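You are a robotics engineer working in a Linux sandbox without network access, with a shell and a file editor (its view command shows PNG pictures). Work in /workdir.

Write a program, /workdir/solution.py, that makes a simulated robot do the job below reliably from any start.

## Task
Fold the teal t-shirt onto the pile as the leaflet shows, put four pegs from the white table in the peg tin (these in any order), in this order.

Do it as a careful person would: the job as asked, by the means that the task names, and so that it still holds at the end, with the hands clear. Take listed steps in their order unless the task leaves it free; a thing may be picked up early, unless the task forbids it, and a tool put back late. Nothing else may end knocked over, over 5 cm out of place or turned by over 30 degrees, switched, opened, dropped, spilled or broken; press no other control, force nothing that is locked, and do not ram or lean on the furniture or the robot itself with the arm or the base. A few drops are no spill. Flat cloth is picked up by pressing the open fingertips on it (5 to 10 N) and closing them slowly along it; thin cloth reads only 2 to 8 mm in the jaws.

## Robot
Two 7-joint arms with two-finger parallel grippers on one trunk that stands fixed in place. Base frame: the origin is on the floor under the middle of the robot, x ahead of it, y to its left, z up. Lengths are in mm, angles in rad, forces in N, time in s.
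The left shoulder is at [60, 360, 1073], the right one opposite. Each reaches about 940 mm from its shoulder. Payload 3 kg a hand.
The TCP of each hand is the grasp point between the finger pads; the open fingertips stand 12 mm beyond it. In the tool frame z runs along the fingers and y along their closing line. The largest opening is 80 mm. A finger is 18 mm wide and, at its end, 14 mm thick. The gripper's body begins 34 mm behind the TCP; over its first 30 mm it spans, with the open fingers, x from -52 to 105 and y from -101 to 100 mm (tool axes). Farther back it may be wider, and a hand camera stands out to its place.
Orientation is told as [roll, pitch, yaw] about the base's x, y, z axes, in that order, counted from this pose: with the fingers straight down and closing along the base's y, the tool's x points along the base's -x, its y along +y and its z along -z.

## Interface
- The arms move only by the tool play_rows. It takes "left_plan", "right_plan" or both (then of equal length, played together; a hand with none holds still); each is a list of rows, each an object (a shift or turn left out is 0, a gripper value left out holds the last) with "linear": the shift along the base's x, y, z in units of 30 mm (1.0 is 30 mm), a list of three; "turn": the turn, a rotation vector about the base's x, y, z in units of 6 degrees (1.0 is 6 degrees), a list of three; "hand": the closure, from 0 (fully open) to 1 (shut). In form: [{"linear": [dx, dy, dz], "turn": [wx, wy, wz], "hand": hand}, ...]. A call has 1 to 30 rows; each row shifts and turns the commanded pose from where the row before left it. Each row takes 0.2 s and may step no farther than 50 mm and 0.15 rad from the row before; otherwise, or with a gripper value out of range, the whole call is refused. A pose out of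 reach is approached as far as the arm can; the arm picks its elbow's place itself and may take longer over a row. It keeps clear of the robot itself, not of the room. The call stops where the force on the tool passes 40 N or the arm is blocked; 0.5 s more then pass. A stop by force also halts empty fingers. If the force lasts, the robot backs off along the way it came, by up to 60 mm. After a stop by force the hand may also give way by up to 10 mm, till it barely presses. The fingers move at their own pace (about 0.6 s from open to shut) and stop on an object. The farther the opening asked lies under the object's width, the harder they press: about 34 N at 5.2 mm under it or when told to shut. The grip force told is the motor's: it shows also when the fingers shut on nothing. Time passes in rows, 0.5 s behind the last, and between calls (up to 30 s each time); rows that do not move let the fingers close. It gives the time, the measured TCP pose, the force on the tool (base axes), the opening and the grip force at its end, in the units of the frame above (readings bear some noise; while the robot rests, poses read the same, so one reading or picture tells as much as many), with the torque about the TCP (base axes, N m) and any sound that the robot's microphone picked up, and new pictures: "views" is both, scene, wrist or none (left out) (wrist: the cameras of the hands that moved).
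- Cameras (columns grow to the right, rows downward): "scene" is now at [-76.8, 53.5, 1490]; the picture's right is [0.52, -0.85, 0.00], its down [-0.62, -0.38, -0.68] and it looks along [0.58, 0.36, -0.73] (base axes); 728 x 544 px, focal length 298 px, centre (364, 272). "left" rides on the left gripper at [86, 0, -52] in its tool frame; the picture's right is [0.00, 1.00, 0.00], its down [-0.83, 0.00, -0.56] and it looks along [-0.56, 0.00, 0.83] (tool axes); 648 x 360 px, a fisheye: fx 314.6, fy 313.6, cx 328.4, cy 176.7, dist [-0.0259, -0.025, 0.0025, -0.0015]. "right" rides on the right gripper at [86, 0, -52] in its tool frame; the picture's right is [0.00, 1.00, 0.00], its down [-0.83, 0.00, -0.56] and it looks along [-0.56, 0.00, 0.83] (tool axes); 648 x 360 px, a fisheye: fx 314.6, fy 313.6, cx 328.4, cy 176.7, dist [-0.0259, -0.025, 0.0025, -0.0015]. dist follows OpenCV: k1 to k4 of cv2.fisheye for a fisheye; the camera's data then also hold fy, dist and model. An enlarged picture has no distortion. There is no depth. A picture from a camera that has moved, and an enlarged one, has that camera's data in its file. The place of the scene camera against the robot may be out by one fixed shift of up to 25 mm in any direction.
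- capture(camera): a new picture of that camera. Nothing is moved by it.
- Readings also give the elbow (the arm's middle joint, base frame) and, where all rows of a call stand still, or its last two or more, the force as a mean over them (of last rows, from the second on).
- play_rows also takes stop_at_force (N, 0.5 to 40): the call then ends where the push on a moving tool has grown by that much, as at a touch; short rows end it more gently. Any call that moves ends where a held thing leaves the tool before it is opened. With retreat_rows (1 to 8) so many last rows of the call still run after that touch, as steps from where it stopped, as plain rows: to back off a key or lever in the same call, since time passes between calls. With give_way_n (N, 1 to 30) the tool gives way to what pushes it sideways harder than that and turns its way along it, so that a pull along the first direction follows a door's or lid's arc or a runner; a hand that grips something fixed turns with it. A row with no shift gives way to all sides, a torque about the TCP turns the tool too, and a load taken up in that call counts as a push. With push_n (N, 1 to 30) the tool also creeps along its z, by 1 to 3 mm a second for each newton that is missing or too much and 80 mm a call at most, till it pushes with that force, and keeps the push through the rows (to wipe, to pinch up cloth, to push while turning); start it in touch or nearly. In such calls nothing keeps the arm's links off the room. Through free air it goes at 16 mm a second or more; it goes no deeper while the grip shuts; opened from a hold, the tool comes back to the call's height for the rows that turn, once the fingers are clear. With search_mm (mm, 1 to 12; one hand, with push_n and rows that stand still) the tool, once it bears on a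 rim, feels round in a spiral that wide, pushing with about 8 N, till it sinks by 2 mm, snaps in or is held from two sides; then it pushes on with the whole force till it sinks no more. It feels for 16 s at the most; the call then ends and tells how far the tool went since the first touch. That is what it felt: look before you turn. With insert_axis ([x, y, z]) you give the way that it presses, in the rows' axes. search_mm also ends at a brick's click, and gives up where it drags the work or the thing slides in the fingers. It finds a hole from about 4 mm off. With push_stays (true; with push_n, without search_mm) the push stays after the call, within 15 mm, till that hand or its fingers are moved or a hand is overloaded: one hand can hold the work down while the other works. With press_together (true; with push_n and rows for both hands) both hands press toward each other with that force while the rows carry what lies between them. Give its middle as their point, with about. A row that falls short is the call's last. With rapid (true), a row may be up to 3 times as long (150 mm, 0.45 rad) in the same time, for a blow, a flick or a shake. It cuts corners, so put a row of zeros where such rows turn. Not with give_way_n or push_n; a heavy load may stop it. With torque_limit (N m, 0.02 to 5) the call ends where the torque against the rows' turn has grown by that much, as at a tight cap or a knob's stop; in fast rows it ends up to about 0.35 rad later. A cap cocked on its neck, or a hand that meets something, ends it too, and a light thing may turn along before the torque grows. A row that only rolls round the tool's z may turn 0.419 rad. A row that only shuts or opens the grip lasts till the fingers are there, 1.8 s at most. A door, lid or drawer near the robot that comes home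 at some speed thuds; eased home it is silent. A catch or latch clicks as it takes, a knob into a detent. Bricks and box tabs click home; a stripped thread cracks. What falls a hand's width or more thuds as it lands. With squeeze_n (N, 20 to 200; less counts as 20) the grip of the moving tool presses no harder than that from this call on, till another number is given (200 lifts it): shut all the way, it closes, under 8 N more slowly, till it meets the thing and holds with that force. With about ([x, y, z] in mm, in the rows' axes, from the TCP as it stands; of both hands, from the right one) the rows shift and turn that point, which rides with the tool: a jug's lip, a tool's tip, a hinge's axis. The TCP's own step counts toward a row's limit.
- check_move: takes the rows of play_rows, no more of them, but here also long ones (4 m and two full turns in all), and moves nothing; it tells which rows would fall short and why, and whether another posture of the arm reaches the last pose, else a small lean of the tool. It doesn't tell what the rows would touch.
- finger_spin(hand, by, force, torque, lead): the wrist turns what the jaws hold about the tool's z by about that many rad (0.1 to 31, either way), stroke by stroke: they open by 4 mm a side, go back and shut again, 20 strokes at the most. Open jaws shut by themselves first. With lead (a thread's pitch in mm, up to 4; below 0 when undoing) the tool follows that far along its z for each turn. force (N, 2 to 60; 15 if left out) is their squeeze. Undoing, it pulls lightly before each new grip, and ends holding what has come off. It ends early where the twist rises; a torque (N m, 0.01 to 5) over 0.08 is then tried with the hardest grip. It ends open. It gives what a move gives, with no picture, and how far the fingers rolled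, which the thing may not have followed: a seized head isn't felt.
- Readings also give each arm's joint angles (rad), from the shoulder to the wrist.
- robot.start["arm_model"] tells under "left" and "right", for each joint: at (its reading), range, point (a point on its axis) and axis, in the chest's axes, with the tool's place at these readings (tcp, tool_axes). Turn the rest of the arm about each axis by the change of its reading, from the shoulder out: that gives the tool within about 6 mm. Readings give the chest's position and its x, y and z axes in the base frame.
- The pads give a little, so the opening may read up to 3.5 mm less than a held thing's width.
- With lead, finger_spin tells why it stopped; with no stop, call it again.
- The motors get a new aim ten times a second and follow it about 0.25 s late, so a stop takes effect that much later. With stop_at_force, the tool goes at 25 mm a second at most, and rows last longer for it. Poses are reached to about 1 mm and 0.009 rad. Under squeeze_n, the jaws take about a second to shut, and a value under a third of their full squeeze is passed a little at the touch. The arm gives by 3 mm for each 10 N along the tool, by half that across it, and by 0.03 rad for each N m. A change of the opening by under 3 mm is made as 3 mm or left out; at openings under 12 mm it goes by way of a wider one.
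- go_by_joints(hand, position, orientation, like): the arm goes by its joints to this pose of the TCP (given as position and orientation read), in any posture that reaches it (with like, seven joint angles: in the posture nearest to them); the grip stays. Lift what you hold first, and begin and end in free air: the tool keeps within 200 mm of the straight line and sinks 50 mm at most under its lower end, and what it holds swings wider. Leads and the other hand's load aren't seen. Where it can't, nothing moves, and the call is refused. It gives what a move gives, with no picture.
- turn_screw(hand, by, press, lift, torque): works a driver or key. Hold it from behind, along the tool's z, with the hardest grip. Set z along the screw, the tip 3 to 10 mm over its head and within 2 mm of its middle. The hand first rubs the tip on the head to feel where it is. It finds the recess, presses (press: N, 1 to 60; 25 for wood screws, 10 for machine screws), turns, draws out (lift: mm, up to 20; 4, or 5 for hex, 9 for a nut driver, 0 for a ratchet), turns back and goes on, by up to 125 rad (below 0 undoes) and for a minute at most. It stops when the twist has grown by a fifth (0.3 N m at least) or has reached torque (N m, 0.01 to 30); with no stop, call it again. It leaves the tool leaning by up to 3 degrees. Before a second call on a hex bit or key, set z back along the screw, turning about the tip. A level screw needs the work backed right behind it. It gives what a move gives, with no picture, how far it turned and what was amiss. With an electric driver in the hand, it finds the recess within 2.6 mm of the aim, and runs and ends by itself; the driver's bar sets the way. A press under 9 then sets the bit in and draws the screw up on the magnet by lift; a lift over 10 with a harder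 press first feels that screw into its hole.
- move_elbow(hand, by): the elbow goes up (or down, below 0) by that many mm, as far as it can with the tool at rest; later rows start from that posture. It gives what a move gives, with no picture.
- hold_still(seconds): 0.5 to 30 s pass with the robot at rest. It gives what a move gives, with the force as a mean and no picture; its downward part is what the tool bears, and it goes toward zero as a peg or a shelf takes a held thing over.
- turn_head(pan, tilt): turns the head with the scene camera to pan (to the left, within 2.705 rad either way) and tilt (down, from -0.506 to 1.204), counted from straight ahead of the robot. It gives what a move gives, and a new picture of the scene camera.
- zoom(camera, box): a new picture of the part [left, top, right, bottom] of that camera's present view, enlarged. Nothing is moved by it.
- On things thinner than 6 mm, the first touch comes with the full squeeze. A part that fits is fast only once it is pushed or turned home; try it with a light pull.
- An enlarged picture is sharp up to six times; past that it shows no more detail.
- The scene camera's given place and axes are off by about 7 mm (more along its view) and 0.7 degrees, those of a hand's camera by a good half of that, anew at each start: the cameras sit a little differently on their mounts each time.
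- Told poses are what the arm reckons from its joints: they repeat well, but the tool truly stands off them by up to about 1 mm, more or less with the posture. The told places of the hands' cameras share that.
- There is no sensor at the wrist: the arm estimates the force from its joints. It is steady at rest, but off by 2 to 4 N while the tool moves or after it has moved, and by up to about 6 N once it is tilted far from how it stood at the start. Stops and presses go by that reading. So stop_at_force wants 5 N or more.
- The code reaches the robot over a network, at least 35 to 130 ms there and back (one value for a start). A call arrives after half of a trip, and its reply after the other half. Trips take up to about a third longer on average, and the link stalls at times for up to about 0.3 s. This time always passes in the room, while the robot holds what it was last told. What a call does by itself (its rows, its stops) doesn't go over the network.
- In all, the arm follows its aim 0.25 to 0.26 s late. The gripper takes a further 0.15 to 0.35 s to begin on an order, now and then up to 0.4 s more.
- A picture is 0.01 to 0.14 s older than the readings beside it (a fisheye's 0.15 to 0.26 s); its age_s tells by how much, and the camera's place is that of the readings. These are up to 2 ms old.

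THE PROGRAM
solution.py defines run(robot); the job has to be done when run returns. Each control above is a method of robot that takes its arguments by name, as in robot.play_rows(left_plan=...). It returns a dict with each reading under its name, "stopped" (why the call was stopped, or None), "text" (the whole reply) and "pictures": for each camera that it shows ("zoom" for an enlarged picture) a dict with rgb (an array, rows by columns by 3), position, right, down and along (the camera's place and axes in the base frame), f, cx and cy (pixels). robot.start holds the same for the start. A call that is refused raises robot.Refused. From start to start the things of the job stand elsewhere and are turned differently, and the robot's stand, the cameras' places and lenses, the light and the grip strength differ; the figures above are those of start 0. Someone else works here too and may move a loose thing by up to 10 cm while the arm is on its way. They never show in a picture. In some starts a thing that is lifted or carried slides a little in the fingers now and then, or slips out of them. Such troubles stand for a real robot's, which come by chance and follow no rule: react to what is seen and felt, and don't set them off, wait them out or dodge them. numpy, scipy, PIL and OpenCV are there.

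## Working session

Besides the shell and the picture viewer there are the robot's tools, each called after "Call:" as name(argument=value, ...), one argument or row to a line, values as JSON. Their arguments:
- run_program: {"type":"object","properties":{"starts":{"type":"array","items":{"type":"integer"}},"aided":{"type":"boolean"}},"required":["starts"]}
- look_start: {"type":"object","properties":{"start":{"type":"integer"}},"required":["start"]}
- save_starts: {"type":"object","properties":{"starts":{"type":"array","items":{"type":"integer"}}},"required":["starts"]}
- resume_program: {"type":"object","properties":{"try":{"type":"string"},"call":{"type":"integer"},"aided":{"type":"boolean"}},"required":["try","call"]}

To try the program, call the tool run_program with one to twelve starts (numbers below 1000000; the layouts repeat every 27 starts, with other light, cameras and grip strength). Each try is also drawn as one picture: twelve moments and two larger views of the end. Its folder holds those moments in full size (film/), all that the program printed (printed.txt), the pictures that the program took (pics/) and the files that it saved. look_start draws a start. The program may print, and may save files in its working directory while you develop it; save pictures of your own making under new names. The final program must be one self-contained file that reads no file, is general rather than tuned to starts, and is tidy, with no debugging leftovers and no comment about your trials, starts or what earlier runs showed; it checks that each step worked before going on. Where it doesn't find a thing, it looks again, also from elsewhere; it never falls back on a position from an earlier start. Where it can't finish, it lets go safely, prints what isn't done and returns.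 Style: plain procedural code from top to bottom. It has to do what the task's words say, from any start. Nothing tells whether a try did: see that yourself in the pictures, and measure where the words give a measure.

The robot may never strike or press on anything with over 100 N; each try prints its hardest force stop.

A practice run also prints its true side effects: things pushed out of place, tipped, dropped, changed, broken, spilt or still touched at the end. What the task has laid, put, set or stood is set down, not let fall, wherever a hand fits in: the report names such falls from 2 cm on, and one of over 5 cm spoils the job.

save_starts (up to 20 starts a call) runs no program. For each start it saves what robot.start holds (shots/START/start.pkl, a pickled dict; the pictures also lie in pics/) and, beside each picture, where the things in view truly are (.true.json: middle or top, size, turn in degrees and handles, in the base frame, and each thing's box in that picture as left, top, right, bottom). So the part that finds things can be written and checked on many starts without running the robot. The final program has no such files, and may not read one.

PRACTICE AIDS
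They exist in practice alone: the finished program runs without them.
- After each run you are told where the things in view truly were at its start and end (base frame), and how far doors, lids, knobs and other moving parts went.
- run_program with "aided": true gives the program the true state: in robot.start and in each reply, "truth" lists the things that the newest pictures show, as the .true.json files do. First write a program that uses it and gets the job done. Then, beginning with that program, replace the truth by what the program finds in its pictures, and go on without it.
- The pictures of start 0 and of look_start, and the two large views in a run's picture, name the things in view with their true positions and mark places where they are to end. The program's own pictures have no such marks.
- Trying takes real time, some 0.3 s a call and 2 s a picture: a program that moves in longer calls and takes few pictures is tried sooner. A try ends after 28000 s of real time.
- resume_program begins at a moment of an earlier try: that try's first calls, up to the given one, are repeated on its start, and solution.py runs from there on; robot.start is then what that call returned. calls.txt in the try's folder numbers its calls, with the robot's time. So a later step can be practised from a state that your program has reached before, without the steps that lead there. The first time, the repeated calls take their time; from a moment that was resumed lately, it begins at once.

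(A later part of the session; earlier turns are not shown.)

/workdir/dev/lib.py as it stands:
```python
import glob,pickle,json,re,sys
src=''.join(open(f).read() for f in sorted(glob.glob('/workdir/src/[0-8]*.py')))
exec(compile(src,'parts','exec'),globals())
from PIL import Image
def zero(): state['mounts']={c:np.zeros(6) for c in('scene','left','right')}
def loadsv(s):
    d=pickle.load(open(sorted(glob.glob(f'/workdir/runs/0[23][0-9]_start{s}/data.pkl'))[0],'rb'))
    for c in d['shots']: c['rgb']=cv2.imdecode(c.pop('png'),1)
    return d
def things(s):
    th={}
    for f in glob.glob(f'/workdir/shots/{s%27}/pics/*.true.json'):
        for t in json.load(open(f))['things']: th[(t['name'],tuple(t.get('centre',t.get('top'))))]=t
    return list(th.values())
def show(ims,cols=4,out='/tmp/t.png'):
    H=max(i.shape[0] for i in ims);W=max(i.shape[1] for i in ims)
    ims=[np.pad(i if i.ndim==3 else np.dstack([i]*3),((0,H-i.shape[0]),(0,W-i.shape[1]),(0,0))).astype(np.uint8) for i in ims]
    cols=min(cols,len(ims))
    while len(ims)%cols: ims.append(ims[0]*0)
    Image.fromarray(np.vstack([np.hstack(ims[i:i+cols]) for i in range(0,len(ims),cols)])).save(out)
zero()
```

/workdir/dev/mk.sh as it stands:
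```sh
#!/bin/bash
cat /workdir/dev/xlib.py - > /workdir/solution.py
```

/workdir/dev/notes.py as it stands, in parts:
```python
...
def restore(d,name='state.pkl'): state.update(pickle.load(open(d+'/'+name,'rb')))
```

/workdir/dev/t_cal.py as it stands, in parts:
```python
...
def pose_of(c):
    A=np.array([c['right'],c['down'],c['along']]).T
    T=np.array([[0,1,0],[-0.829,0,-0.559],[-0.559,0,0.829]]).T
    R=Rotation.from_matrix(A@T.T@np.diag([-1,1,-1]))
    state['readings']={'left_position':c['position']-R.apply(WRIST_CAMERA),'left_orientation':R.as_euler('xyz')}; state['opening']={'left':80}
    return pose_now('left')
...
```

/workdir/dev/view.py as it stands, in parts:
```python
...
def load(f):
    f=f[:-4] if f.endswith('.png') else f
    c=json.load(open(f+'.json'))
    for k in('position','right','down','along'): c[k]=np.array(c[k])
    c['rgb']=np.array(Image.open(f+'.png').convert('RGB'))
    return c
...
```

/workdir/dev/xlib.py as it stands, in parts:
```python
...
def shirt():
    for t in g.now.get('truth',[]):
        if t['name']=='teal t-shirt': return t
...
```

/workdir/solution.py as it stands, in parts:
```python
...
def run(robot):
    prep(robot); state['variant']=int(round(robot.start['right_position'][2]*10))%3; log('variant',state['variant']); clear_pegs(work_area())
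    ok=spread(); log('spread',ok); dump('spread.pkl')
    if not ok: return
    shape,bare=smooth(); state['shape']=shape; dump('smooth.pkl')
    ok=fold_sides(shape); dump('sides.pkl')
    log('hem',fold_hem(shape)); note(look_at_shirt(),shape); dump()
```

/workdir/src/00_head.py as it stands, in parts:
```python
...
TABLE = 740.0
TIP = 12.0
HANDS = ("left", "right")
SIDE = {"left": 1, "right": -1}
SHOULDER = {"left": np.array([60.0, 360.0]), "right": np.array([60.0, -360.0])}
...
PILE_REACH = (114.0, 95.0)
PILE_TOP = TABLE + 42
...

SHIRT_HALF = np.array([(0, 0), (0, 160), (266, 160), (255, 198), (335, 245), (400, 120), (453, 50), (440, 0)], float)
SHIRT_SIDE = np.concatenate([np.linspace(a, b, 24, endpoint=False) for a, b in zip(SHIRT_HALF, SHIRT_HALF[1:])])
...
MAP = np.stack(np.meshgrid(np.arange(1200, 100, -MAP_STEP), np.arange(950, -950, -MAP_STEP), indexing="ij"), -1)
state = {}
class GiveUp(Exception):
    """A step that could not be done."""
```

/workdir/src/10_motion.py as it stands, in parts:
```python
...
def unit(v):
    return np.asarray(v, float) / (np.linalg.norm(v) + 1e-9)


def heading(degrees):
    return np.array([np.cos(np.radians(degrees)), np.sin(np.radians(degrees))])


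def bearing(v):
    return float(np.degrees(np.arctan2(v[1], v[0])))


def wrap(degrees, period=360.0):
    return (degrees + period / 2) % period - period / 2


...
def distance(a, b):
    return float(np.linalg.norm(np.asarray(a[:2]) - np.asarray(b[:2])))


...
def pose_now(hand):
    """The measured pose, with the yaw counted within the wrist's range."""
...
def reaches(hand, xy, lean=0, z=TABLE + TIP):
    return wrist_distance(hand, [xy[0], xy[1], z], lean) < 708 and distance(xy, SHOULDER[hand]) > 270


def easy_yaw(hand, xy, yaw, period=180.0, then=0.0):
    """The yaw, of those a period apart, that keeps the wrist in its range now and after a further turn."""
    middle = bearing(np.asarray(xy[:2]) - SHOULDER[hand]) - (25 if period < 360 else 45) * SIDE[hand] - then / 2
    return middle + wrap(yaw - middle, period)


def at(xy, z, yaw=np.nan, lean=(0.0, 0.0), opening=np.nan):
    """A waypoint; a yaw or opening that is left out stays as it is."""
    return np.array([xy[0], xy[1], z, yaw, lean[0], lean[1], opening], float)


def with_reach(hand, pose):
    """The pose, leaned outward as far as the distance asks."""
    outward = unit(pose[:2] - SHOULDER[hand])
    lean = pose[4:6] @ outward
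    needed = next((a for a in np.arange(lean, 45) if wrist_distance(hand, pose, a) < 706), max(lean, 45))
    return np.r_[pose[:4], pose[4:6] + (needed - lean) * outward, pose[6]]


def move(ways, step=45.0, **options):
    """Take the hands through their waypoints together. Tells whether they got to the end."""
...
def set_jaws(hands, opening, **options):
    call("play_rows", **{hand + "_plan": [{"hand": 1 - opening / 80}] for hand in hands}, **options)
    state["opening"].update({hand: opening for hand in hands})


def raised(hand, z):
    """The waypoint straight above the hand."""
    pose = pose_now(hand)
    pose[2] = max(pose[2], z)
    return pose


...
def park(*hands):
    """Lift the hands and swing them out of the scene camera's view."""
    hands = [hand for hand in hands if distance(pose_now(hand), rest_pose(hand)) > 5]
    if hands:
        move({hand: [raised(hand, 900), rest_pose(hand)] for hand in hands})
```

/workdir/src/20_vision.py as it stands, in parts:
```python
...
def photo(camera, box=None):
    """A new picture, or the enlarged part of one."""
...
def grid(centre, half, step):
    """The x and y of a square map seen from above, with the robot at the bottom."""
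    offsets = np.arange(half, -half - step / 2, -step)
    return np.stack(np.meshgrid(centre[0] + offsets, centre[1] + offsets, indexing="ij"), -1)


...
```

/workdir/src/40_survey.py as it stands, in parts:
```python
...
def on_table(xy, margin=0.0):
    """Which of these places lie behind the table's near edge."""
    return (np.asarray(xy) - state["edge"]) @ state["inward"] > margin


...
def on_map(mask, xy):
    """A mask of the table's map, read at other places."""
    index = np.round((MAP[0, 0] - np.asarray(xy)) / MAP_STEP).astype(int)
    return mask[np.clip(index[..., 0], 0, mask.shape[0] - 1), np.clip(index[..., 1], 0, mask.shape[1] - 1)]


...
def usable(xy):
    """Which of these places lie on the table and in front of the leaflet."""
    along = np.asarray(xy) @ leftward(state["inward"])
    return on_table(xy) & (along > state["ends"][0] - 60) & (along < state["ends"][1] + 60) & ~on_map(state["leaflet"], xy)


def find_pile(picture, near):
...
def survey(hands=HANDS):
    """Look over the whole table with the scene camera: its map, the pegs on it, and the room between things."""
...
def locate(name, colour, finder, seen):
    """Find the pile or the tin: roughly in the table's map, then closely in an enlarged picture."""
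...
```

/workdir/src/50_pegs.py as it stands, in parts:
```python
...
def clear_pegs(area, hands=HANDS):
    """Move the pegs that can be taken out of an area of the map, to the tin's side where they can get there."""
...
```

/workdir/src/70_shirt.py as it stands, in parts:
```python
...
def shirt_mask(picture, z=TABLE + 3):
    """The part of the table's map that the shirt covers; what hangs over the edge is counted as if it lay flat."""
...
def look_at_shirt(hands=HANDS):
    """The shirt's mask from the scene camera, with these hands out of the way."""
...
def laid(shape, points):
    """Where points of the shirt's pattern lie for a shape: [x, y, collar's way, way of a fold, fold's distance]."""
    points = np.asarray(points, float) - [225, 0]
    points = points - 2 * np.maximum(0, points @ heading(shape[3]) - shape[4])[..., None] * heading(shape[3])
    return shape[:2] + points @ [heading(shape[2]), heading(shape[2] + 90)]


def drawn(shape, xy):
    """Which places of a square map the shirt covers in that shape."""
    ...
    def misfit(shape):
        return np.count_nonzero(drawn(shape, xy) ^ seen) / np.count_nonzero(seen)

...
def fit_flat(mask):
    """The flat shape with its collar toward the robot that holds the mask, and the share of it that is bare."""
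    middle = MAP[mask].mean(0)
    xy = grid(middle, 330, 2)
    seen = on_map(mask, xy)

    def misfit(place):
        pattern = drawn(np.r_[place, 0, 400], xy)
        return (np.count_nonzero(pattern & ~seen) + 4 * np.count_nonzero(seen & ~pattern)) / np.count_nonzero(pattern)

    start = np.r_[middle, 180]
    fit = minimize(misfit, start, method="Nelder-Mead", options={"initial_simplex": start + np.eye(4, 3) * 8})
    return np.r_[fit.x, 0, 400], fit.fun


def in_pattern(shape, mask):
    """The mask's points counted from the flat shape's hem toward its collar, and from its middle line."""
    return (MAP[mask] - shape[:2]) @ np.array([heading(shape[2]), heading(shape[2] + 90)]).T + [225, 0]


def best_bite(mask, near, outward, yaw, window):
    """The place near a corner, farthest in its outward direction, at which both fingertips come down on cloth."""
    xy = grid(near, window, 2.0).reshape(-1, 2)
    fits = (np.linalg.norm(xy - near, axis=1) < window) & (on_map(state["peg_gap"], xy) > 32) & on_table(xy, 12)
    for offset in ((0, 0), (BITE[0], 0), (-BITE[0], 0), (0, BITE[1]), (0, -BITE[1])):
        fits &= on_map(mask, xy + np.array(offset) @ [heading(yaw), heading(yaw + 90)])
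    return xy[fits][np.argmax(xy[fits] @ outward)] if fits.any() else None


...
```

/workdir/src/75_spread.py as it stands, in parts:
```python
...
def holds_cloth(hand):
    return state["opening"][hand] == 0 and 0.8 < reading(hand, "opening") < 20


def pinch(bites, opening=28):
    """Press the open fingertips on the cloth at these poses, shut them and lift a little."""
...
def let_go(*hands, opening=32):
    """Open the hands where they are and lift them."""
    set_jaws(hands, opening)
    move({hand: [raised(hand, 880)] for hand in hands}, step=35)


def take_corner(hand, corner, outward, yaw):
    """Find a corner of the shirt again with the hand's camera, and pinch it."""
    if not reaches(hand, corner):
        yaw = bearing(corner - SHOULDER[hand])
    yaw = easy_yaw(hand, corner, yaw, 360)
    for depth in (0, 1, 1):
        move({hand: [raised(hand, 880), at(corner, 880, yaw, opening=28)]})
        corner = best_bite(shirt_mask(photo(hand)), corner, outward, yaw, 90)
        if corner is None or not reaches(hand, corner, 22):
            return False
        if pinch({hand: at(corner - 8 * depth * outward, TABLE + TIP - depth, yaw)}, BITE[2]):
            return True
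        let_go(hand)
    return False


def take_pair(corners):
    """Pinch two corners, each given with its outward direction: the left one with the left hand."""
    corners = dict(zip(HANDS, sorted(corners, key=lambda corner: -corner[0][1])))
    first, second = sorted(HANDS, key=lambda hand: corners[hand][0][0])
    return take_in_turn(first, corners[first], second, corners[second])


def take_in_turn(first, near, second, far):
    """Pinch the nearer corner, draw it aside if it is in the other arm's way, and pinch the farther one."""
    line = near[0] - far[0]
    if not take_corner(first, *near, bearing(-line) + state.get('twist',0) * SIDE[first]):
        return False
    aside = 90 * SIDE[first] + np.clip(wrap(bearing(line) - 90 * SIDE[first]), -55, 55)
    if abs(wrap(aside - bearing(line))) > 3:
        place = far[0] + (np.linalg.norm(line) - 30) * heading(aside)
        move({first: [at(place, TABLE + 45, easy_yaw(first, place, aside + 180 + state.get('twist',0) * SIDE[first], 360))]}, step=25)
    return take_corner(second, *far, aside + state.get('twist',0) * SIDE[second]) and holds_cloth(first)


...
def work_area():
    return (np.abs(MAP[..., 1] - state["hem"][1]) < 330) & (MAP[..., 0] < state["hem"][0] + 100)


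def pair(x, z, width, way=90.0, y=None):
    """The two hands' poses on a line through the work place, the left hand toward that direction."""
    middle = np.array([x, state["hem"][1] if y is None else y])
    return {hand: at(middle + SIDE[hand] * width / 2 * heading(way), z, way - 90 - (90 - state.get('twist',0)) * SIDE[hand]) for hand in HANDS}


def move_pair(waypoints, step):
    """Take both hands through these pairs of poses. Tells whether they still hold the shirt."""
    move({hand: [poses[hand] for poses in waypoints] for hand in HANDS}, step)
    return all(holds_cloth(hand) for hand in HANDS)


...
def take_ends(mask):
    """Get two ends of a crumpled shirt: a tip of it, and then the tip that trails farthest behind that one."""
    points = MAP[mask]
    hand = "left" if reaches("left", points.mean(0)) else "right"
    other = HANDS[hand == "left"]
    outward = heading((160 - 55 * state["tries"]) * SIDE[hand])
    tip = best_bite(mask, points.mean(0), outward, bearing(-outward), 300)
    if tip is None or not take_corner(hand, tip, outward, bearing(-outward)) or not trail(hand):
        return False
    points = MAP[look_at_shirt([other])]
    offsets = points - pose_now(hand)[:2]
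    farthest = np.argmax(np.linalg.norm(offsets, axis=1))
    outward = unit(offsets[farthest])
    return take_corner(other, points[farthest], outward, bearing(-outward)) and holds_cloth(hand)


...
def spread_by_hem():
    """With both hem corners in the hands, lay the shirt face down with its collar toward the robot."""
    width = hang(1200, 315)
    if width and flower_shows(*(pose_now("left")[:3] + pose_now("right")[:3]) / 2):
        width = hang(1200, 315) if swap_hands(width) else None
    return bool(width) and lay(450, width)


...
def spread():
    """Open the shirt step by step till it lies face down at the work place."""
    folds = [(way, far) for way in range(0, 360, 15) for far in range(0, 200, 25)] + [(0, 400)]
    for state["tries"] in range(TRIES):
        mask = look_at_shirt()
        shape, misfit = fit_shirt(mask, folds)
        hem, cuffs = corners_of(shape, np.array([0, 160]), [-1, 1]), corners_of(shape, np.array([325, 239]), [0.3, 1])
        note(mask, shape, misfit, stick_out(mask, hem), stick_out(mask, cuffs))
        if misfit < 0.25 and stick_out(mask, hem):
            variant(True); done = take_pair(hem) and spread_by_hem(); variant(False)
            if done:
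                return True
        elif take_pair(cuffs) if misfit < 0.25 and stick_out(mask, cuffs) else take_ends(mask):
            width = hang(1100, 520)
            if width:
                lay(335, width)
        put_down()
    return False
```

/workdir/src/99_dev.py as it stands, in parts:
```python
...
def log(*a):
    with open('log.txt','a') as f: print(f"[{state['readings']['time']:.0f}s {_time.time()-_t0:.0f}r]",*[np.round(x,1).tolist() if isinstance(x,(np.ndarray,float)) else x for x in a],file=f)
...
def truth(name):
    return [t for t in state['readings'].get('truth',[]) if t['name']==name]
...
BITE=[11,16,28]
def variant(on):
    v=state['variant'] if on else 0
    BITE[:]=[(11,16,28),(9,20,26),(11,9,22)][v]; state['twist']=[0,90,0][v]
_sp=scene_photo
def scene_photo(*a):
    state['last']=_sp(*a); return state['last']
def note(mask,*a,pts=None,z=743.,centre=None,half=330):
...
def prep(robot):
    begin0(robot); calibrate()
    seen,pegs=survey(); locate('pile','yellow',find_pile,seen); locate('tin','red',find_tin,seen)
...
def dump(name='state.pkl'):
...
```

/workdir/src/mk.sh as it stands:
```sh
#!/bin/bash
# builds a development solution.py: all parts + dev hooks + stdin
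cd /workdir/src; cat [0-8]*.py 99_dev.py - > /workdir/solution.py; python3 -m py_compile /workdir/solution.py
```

```bash
cd /workdir/src; cp -r ../src ../dev/src_033; python3 - <<'E'
import re,pickle
def sub(f,a,b,n=1):
    s=open(f).read(); assert a in s,(f,a); open(f,'w').write(s.replace(a,b) if n==0 else s.replace(a,b,n))
sub('00_head.py','np.array([(0, 0), (0, 160), (266, 160), (255, 198), (335, 245), (400, 120), (453, 50), (440, 0)], float)',
 'np.array([(0, 0), (0, 160), (260, 160), (249, 200), (333, 249), (381, 175), (428, 66), (444, 50), (431, 0)], float)')
sub('70_shirt.py','''    def misfit(place):
        pattern = drawn(np.r_[place, 0, 400], xy)
        return (np.count_nonzero(pattern & ~seen) + 4 * np.count_nonzero(seen & ~pattern)) / np.count_nonzero(pattern)
''','''    def misfit(place):
        pattern = drawn(np.r_[place, 0, 400], xy)
        return np.sum(top * ((pattern & ~seen) + 2 * (seen & ~pattern))) / np.count_nonzero(pattern)
''')
sub('70_shirt.py','''    xy = grid(middle, 330, 2)
    seen = on_map(mask, xy)
''','''    xy = grid(middle, 330, 2)
    seen, top = on_map(mask, xy), on_table(xy, -10)
''')
sub('70_shirt.py','def best_bite(mask, near, outward, yaw, window):','def best_bite(mask, near, outward, yaw, window, depth=9):')
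sub('70_shirt.py','((0, 0), (BITE[0], 0), (-BITE[0], 0), (0, BITE[1]), (0, -BITE[1]))','((0, 0), (11, 0), (-11, 0), (0, depth), (0, -depth))')
sub('75_spread.py'," + state.get('twist',0) * SIDE[first]","",0)
sub('75_spread.py'," + state.get('twist',0) * SIDE[second]","",0)
sub('75_spread.py',"(90 - state.get('twist',0))","90")
sub('75_spread.py','def take_corner(hand, corner, outward, yaw):','def take_corner(hand, corner, outward, yaw, depth=9, window=90):')
sub('75_spread.py','''    for depth in (0, 1, 1):
        move({hand: [raised(hand, 880), at(corner, 880, yaw, opening=28)]})
        corner = best_bite(shirt_mask(photo(hand)), corner, outward, yaw, 90)
        if corner is None or not reaches(hand, corner, 22):
            return False
        if pinch({hand: at(corner - 8 * depth * outward, TABLE + TIP - depth, yaw)}, BITE[2]):''','''    for again in (0, 1, 1):
        move({hand: [raised(hand, 880), at(corner, 880, yaw, opening=28)]})
        corner = best_bite(shirt_mask(photo(hand)), corner, outward, yaw, window, depth)
        if corner is None or not reaches(hand, corner, 22):
            return False
        if pinch({hand: at(corner - 6 * again * outward, TABLE + TIP - again, yaw)}, depth + 13 + 4 * again):''')
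sub('75_spread.py','''best_bite(mask, points.mean(0), outward, bearing(-outward), 300)
    if tip is None or not take_corner(hand, tip, outward, bearing(-outward)) or''','''best_bite(mask, points.mean(0), outward, bearing(-outward), 300, 16)
    if tip is None or not take_corner(hand, tip, outward, bearing(-outward), 16) or''')
sub('75_spread.py','take_corner(other, points[farthest], outward, bearing(-outward))','take_corner(other, points[farthest], outward, bearing(-outward), 16)')
sub('75_spread.py','''def take_pair(corners):
    """Pinch two corners, each given with its outward direction: the left one with the left hand."""
    corners = dict(zip(HANDS, sorted(corners, key=lambda corner: -corner[0][1])))
    first, second = sorted(HANDS, key=lambda hand: corners[hand][0][0])
    return''','''def take_pair(corners):
    """Pinch two corners, each given with its outward direction: the left one with the left hand."""
    corners = dict(zip(HANDS, sorted(corners, key=lambda corner: -corner[0][1])))
    for hand, other in (HANDS, HANDS[::-1]):
        corner, outward = corners[hand]
        if not reaches(hand, corner - 15 * outward, 15):
            if take_corner(other, corner, outward, bearing(-outward)):
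                goal = state["hem"] + [-220, 120 * SIDE[hand]]
                move({other: [raised(other, 800), at(goal, 800), at(goal, 775)]}, step=30)
            return False
    first, second = sorted(HANDS, key=lambda hand: corners[hand][0][0])
    return''')
sub('75_spread.py','''            variant(True); done = take_pair(hem) and spread_by_hem(); variant(False)
            if done:''','''            if take_pair(hem) and spread_by_hem():''')
s=open('99_dev.py').read()
s=s[:s.index('BITE=')]+s[s.index('_sp=scene'):]
ids={int(round(pickle.load(open(f'/workdir/shots/{k}/start.pkl','rb'))['right_position'][2]*10))*10000+int(round(pickle.load(open(f'/workdir/shots/{k}/start.pkl','rb'))['left_position'][2]*10))%10000:k for k in range(27)}
print(len(ids))
s+='IDS=%r\ndef ident(robot):\n    return IDS.get(int(round(robot.start["right_position"][2]*10))*10000+int(round(robot.start["left_position"][2]*10))%%10000,-1)\nTRIES=5\n'%ids
open('99_dev.py','w').write(s)
E
grep -n TRIES *.py
cat > 60_pile.py <<'E'

# ---------------------------------------------------------------- sliding the pile

def pusher(middle, direction, back, yaw, lean):
    """The right hand's pose against a side of the pile, as low as its body lets it go over the pile's edge."""
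    pose = with_reach("right", at(middle - back * heading(direction), TABLE + 17, yaw, lean * heading(direction), 80))
    cos, sin = heading(max(0.0, -pose[4:6] @ heading(direction)))
    pose[2] = max(pose[2], PILE_TOP + 3 - 34 * cos + 52 * sin)
    return pose


def push_pile(side, goal, goal_angle, lean):
    """Push a side of the pile with both open fingers; side is the push's direction, counted from the collar's."""
    middle, direction = state["pile"]["middle"], state["pile"]["angle"] + side
    slant = np.clip(wrap(bearing(goal - middle) - direction), -14, 14)
    shift = (goal - middle) @ heading(direction) / heading(slant)[0] * heading(direction + slant)
    turn = np.clip(wrap(goal_angle - state["pile"]["angle"]), *np.linalg.norm(shift) / np.array([-12, 12]))
    back = PILE_REACH[side % 180 // 90] + 7
    leans = lean or not reaches("right", middle - (back + 20) * heading(direction))
    yaw = easy_yaw("right", middle, direction + (180 if lean else 0), 360 if leans else 180, turn)
    start = pusher(middle, direction, back + 20, yaw, lean)
    move({"right": [raised("right", 900), at(start, 900, yaw, opening=80), np.r_[start[:2], TABLE + 80, start[3:]]]})
    if move({"right": [start]}, stop_at_force=12):
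        move({"right": [pusher(middle + share * shift, direction + share * turn, back, yaw + share * turn, lean)
                        for share in np.linspace(0, 1, 6)]}, step=10)
    last = pose_now("right")
    last[:2] -= 15 * heading(direction + turn)
    move({"right": [last, np.r_[last[:2], TABLE + 90, last[3:]], at(last, 900)]}, step=30)
    park("right")


def slide_pile(goal, goal_angle, tolerance, look, lean=0.0):
    """Bring the pile to a place by pushes on its sides, looking after each. Tells whether it is there."""
    for _ in range(8):
        pile = state["pile"]
        if distance(pile["middle"], goal) < tolerance:
            return True
        lengths = {side: (goal - pile["middle"]) @ heading(pile["angle"] + side) for side in (180, 270, 90, 0)}
        side = next(side for side in lengths if lengths[side] > max(0.6 * tolerance, 0.27 * max(lengths.values())))
        push_pile(side, goal, goal_angle, lean)
        look()
        log('PILE', side, state['pile']['middle'], state['pile']['angle'], [(t['centre'], t['yaw']) for n in ('yellow', 'red') for t in truth('folded %s t-shirt' % n)])
    return distance(state["pile"]["middle"], goal) < tolerance


def look_at_pile():
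    near = state["pile"]["middle"]
    found = find_pile(scene_photo(near, 330), near)
    if found:
        state["pile"] = found
    else:
        locate("pile", "yellow", find_pile, survey()[0])


def dock_for(packet):
    """The place nearest to the pile at which both hands reach over it, beside the shirt that lies at this place."""
    pile = state["pile"]
    axes = np.array([heading(pile["angle"]), heading(pile["angle"] + 90)])
    corners = np.array([(1, 1), (1, -1), (-1, 1), (-1, -1)]) * PILE_REACH @ axes
    places = grid([600, -300], 300, 10).reshape(-1, 2)
    fits = np.linalg.norm(places + [125, 64] @ axes - SHOULDER["left"], axis=1) < 885
    fits &= usable(places[:, None] + corners).all(1) & (places[:, 1] + corners[:, 1].max() < packet[1] - 175)
    if not fits.any():
        raise GiveUp("there is no place for the pile within reach of both hands")
    return places[fits][np.argmin(np.linalg.norm(places[fits] - pile["middle"], axis=1))]


def pile_area():
    """The part of the map over which the pile and the hand that pushes it may pass."""
    ends = np.array([state["pile"]["middle"], dock_for(state["hem"])])
    return np.all((MAP > ends.min(0) - 190) & (MAP < ends.max(0) + 190), -1)
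E
cat > 80_fold.py <<'E'

# ---------------------------------------------------------------- smoothing and folding the shirt

def on_side(shape, hand, points):
    """Where points of the pattern lie on that hand's side of the flat shirt."""
    return laid(shape, np.array(points) * [1, -SIDE[hand]])


def brush_sleeve(hand, shape):
    """Hold the shirt down with the other hand and brush a sleeve outward with the open fingertips."""
    other = HANDS[hand == "left"]
    start, end = on_side(shape, hand, [(330, 110), (275, 275)])
    hold, way = on_side(shape, other, (290, 90)), bearing(end - start)
    yaws = easy_yaw(hand, start, way + 180, 360), -90 * SIDE[other]
    ways = {hand: [at(start, z, yaws[0], opening=50) for z in (860, TABLE + 40, TABLE + 18)],
            other: [at(hold, z, yaws[1], opening=50) for z in (860, TABLE + 30, TABLE + TIP + 1)]}
    move({name: [raised(name, 860)] + poses[:2] for name, poses in ways.items()})
    move({name: poses[2:] for name, poses in ways.items()}, step=8)
    move({hand: [at(end, TABLE + 18)]}, step=15)
    move({name: [raised(name, 860)] for name in HANDS})


def smooth():
    """Brush the sleeves flat. Gives the shirt's shape and how much of it is still bare."""
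    for attempt in range(3):
        mask = look_at_shirt()
        shape, bare = fit_flat(mask)
        sleeve = [(265, 190), (290, 205), (315, 225), (335, 225), (350, 200)]
        rolled = [hand for hand in HANDS if not on_map(mask, on_side(shape, hand, sleeve)).all()]
        note(mask, shape, bare, ''.join(h[0] for h in rolled))
        if not rolled or attempt == 2:
            return shape, bare
        for hand in rolled:
            brush_sleeve(hand, shape)


def arc(start, end, height, count=8):
    """Poses that carry a flap over from one pose to another."""
    poses = []
    for angle in np.linspace(0, np.pi, count + 1)[1:]:
        pose = start + (end - start) * (1 - np.cos(angle)) / 2
        pose[2] += height * np.sin(angle)
        poses.append(pose)
    return poses


def turn_in(hand, shape, point, outward, along, short, drop, lean):
    """Take the corner of the shirt near a point of the pattern and lay it over the side's fold line."""
    corner, farther = on_side(shape, hand, [point, np.add(point, outward)])
    across = heading(shape[2] - 90 * SIDE[hand])
    if not take_corner(hand, corner, unit(farther - corner), shape[2] - 180, 10, 70):
        return False
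    start = pose_now(hand)
    reach = (start[:2] - shape[:2]) @ across
    end = at(on_side(shape, hand, (along, 180 - reach + short)), TABLE + drop, start[3], lean * across, 0)
    log('flap', reach - 90, (start[:2] - shape[:2]) @ heading(shape[2]) + 225)
    move({hand: arc(start, end, 0.6 * (reach - 90))}, step=20)
    held = holds_cloth(hand)
    set_jaws([hand], 26)
    move({hand: [np.r_[end[:2] - 15 * across, end[2] + 25, end[3:6], np.nan], at(end, 880)]}, step=25)
    return held


def widths(shape, mask):
    points = in_pattern(shape, mask)
    return np.array([[f(points[np.abs(points[:, 0] - u) < 12, 1], initial=0) for u in range(30, 400, 60)] for f in (np.min, np.max)]).round()


def fold_sides(shape):
    """Fold the wearer's left side and sleeve in, then the right."""
    for hand in ("right", "left"):
        which, order, lean = state['variant'][hand]
        sleeve = [((325, 235), (0.2, 1), 335, 30, 40, lean), ((262, 192), (-1, 0.6), 268, 30, 40, lean)][which]
        hem = ((15, 145), (-0.6, 1), 12, 25, 32, lean)
        for step in (sleeve, hem)[::order]:
            done = turn_in(hand, shape, *step)
            mask = look_at_shirt()
            note(mask, shape, '%s%d%d%d' % (hand[0], which, order, lean), done, widths(shape, mask))
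    return done


def close_pair(middle, z, way, width, lean=0.0):
    """Poses for both hands side by side, leaning apart to clear each other and forward by that angle."""
    return {hand: at(middle + SIDE[hand] * width / 2 * heading(way + 90), z, way - 90 * SIDE[hand],
                     lean * heading(way) - 12 * SIDE[hand] * heading(way + 90)) for hand in HANDS}


def far_end(mask, way):
    """The middle of the far edge of the folded shirt, and its width there."""
    axes = np.array([heading(way), heading(way + 90)])
    points = MAP[mask] @ axes.T
    band = points[np.abs(points[:, 0] - points[:, 0].max() + 45) < 20, 1]
    low, high = np.percentile(band, [0.5, 99.5])
    ends = [points[np.abs(points[:, 1] - (low + high) / 2 - offset) < 8, 0].max(initial=0) for offset in (-55, 55)]
    return np.array([min(ends), (low + high) / 2]) @ axes, high - low


def take_end(middle, way, z, opening):
    """Pinch the folded shirt with both hands side by side."""
    for depth in (0, 8, 14):
        place = middle - depth * heading(way)
        move({hand: [raised(hand, 880), pose] for hand, pose in close_pair(place, 880, way, 240).items()})
        if pinch(close_pair(place, z - depth / 8, way, 124), opening):
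            return True
        let_go(*HANDS)
    return False


def fold_hem(shape):
    """Fold the hem up to the collar."""
    way = wrap(shape[2] - 180)
    hem, width = far_end(look_at_shirt(), way)
    if not take_end(hem - 16 * heading(way), way, TABLE + 14, 28):
        return False
    ends = close_pair(laid(shape, [412, 0]), TABLE + 50, way, 124, 20)
    move({hand: arc(pose_now(hand), ends[hand], 135, 10) for hand in HANDS}, step=25)
    held = all(holds_cloth(hand) for hand in HANDS)
    let_go(*HANDS, opening=34)
    return held


def turn_onto_pile(way):
    """Lift the folded shirt by its fold, and lay it on the pile the other side up."""
    fold, width = far_end(look_at_shirt(), way)
    if not take_end(fold - 16 * heading(way), way, TABLE + 16, 34):
        return False
    middle, angle = state["pile"]["middle"], state["pile"]["angle"]
    lift = [close_pair(fold - back * heading(way), TABLE + z, way, 126) for back, z in ((20, 70), (80, 200), (100, 290))]
    drape = [close_pair(middle + along * heading(angle), PILE_TOP + z, angle, 126, lean)
             for along, z, lean in ((125, 250, 10), (120, 215, 10), (30, 135, 15), (-65, 55, 25), (-98, 36, 25))]
    if not move_pair(lift + drape[:1], 25):
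        return False
    held = move_pair(drape[1:], 20)
    set_jaws(HANDS, 30)
    move_pair([close_pair(middle - 125 * heading(angle), PILE_TOP + z, angle, width, 25) for z, width in ((70, 126), (130, 240))], 25)
    return held
E
./mk.sh <<'E'
def run(robot):
    prep(robot); k=[1,4,14,18,2,5,10,19,3,7,16,17].index(ident(robot))
    V=[(w,o,l) for w in(0,1) for o in(1,-1) for l in(0,28)]
    state['variant']={'right':V[k%8],'left':V[(k+k//8*4+1-2*(k%2))%8]}; log('variant',state['variant'])
    clear_pegs(work_area()|pile_area())
    ok=spread(); log('spread',ok); dump('spread.pkl')
    if not ok: return
    shape,bare=smooth(); state['shape']=shape; dump('smooth.pkl')
    ok=fold_sides(shape); dump('sides.pkl')
    ok=fold_hem(shape); log('hem',ok); mask=look_at_shirt(); note(mask,shape); dump('hem.pkl')
    home=state['pile']; dock=dock_for(MAP[mask].mean(0)); log('dock',dock)
    clear_pegs(pile_area(),['right'])
    log('slid',slide_pile(dock,home['angle'],15,look_at_pile)); dump('dock.pkl')
    if ok:
        log('turn',turn_onto_pile(wrap(shape[2]-180))); park(*HANDS)
        scene_photo(state['pile']['middle'],170,790); note(mask,centre=state['pile']['middle'],half=170,z=795.); dump('laid.pkl')
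    def look():
        p=state['pile']; t=truth('folded yellow t-shirt') or (photo('scene') and truth('folded yellow t-shirt'))
        photo('scene'); t=truth('folded yellow t-shirt') or truth('folded red t-shirt')
        state['pile']={'middle':np.array(t[0]['centre'][:2]),'angle':t[0]['yaw']+90}
    log('back',slide_pile(home['middle'],home['angle'],20,look,35))
    scene_photo(state['pile']['middle'],170,790); note(mask,centre=state['pile']['middle'],half=170,z=795.); dump()
E
python3 - <<'E'
V=[(w,o,l) for w in(0,1) for o in(1,-1) for l in(0,28)]
for k,s in enumerate([1,4,14,18,2,5,10,19,3,7,16,17]): print(s,V[k%8],V[(k+k//8*4+1-2*(k%2))%8])
E
```

```text
27
75_spread.py:208:    for state["tries"] in range(TRIES):
99_dev.py:39:TRIES=5
1 (0, 1, 0) (0, 1, 28)
4 (0, 1, 28) (0, 1, 0)
14 (0, -1, 0) (0, -1, 28)
18 (0, -1, 28) (0, -1, 0)
2 (1, 1, 0) (1, 1, 28)
5 (1, 1, 28) (1, 1, 0)
10 (1, -1, 0) (1, -1, 28)
19 (1, -1, 28) (1, -1, 0)
3 (0, 1, 0) (1, 1, 28)
7 (0, 1, 28) (1, 1, 0)
16 (0, -1, 0) (1, -1, 28)
17 (0, -1, 28) (1, -1, 0)
```

```bash
cd /workdir/dev; python3 - <<'E'
from notes import *
for s in (1,4,14,18,2,5,10,19,3,7,16,17):
    restore('/workdir/runs/033_start%d'%s,'spread.pkl')
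    try: print(s,state['pile']['middle'].round(),state['pile']['angle'],state['hem'],dock_for(state['hem']),pile_area().sum())
    except GiveUp as e: print(s,e)
E
```

```text
1 [ 644. -340.] -9.0 [803.  10.] [ 580. -280.] 48840
4 [ 617. -443.] 0.0 [806.   0.] [ 550. -340.] 53743
14 [ 777. -318.] 2.0 [773.   0.] [ 610. -280.] 57057
18 [ 735. -321.] -4.0 [733.   0.] [ 590. -280.] 55020
2 there is no place for the pile within reach of both hands
5 there is no place for the pile within reach of both hands
10 [ 726. -392.] -4.0 [788. -40.] [ 550. -320.] 62550
19 there is no place for the pile within reach of both hands
3 there is no place for the pile within reach of both hands
7 [ 664. -322.] 14.0 [773.   0.] [ 630. -300.] 41400
16 [ 666. -468.] 27.0 [771.   0.] [ 590. -390.] 52212
17 [ 637. -523.] 13.0 [806.   0.] [ 570. -360.] 60433
```

```bash
cd /workdir/src; python3 - <<'E'
def sub(f,a,b,n=1):
    s=open(f).read(); assert a in s,(f,a); open(f,'w').write(s.replace(a,b) if n==0 else s.replace(a,b,n))
s=open('60_pile.py').read(); i=s.index('def dock_for'); j=s.index('def pile_area')
open('60_pile.py','w').write(s[:i]+'''def dock_for(packet):
    """The nearest place and angle for the pile at which both hands reach over it, beside the folded shirt."""
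    pile = state["pile"]
    for place in sorted(grid([600, -300], 200, 10).reshape(-1, 2), key=lambda xy: distance(xy, pile["middle"])):
        angle = np.clip(5, pile["angle"], pile["angle"] + distance(place, pile["middle"]) / 13)
        axes = np.array([heading(angle), heading(angle + 90)])
        corners = place + np.array([(1, 1), (1, -1), (-1, 1), (-1, -1)]) * PILE_REACH @ axes
        if (distance(place + [125, 64] @ axes, SHOULDER["left"]) < 890 and usable(corners).all()
                and corners[:, 1].max() < packet[1] - 175):
            return place, angle
    raise GiveUp("there is no place for the pile within reach of both hands")


'''+s[j:])
sub('60_pile.py','dock_for(state["hem"])])','dock_for(state["hem"])[0]])')
sub('60_pile.py','np.array([-12, 12])','np.array([-9, 9])')
E
sed -n '/^def run/,$p' ../solution.py | sed "s/slide_pile(dock,home\['angle'\],15/slide_pile(*dock,15/" > /tmp/run.py; ./mk.sh < /tmp/run.py; cd ../dev; python3 - <<'E'
from notes import *
for s in (1,4,14,18,2,5,10,19,3,7,16,17):
    restore('/workdir/runs/033_start%d'%s,'spread.pkl')
    try: print(s,state['pile']['middle'].round(),state['pile']['angle'],state['hem'],dock_for(state['hem']),pile_area().sum())
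    except GiveUp as e: print(s,e)
E
```

```text
1 [ 644. -340.] -9.0 [803.  10.] (array([ 590., -290.]), np.float64(-3.327331991829211)) 46655
4 [ 617. -443.] 0.0 [806.   0.] (array([ 540., -370.]), np.float64(5.0)) 51528
14 [ 777. -318.] 2.0 [773.   0.] (array([ 620., -290.]), np.float64(5.0)) 54672
18 [ 735. -321.] -4.0 [733.   0.] (array([ 620., -290.]), np.float64(5.0)) 50635
2 there is no place for the pile within reach of both hands
5 [ 677. -390.] -21.0 [808.   0.] (array([ 570., -290.]), np.float64(-9.749703725572475)) 58077
10 [ 726. -392.] -4.0 [788. -40.] (array([ 590., -320.]), np.float64(5.0)) 58050
19 [ 749. -283.] -31.0 [773.  30.] (array([ 570., -270.]), np.float64(-17.166301768575845)) 54684
3 [ 638. -432.] -16.0 [806.   0.] (array([ 570., -310.]), np.float64(-5.245888391581069)) 56224
7 [ 664. -322.] 14.0 [773.   0.] (array([ 630., -310.]), np.float64(14.0)) 40365
16 [ 666. -468.] 27.0 [771.   0.] (array([ 600., -390.]), np.float64(27.0)) 51067
17 [ 637. -523.] 13.0 [806.   0.] (array([ 570., -370.]), np.float64(13.0)) 59318
```

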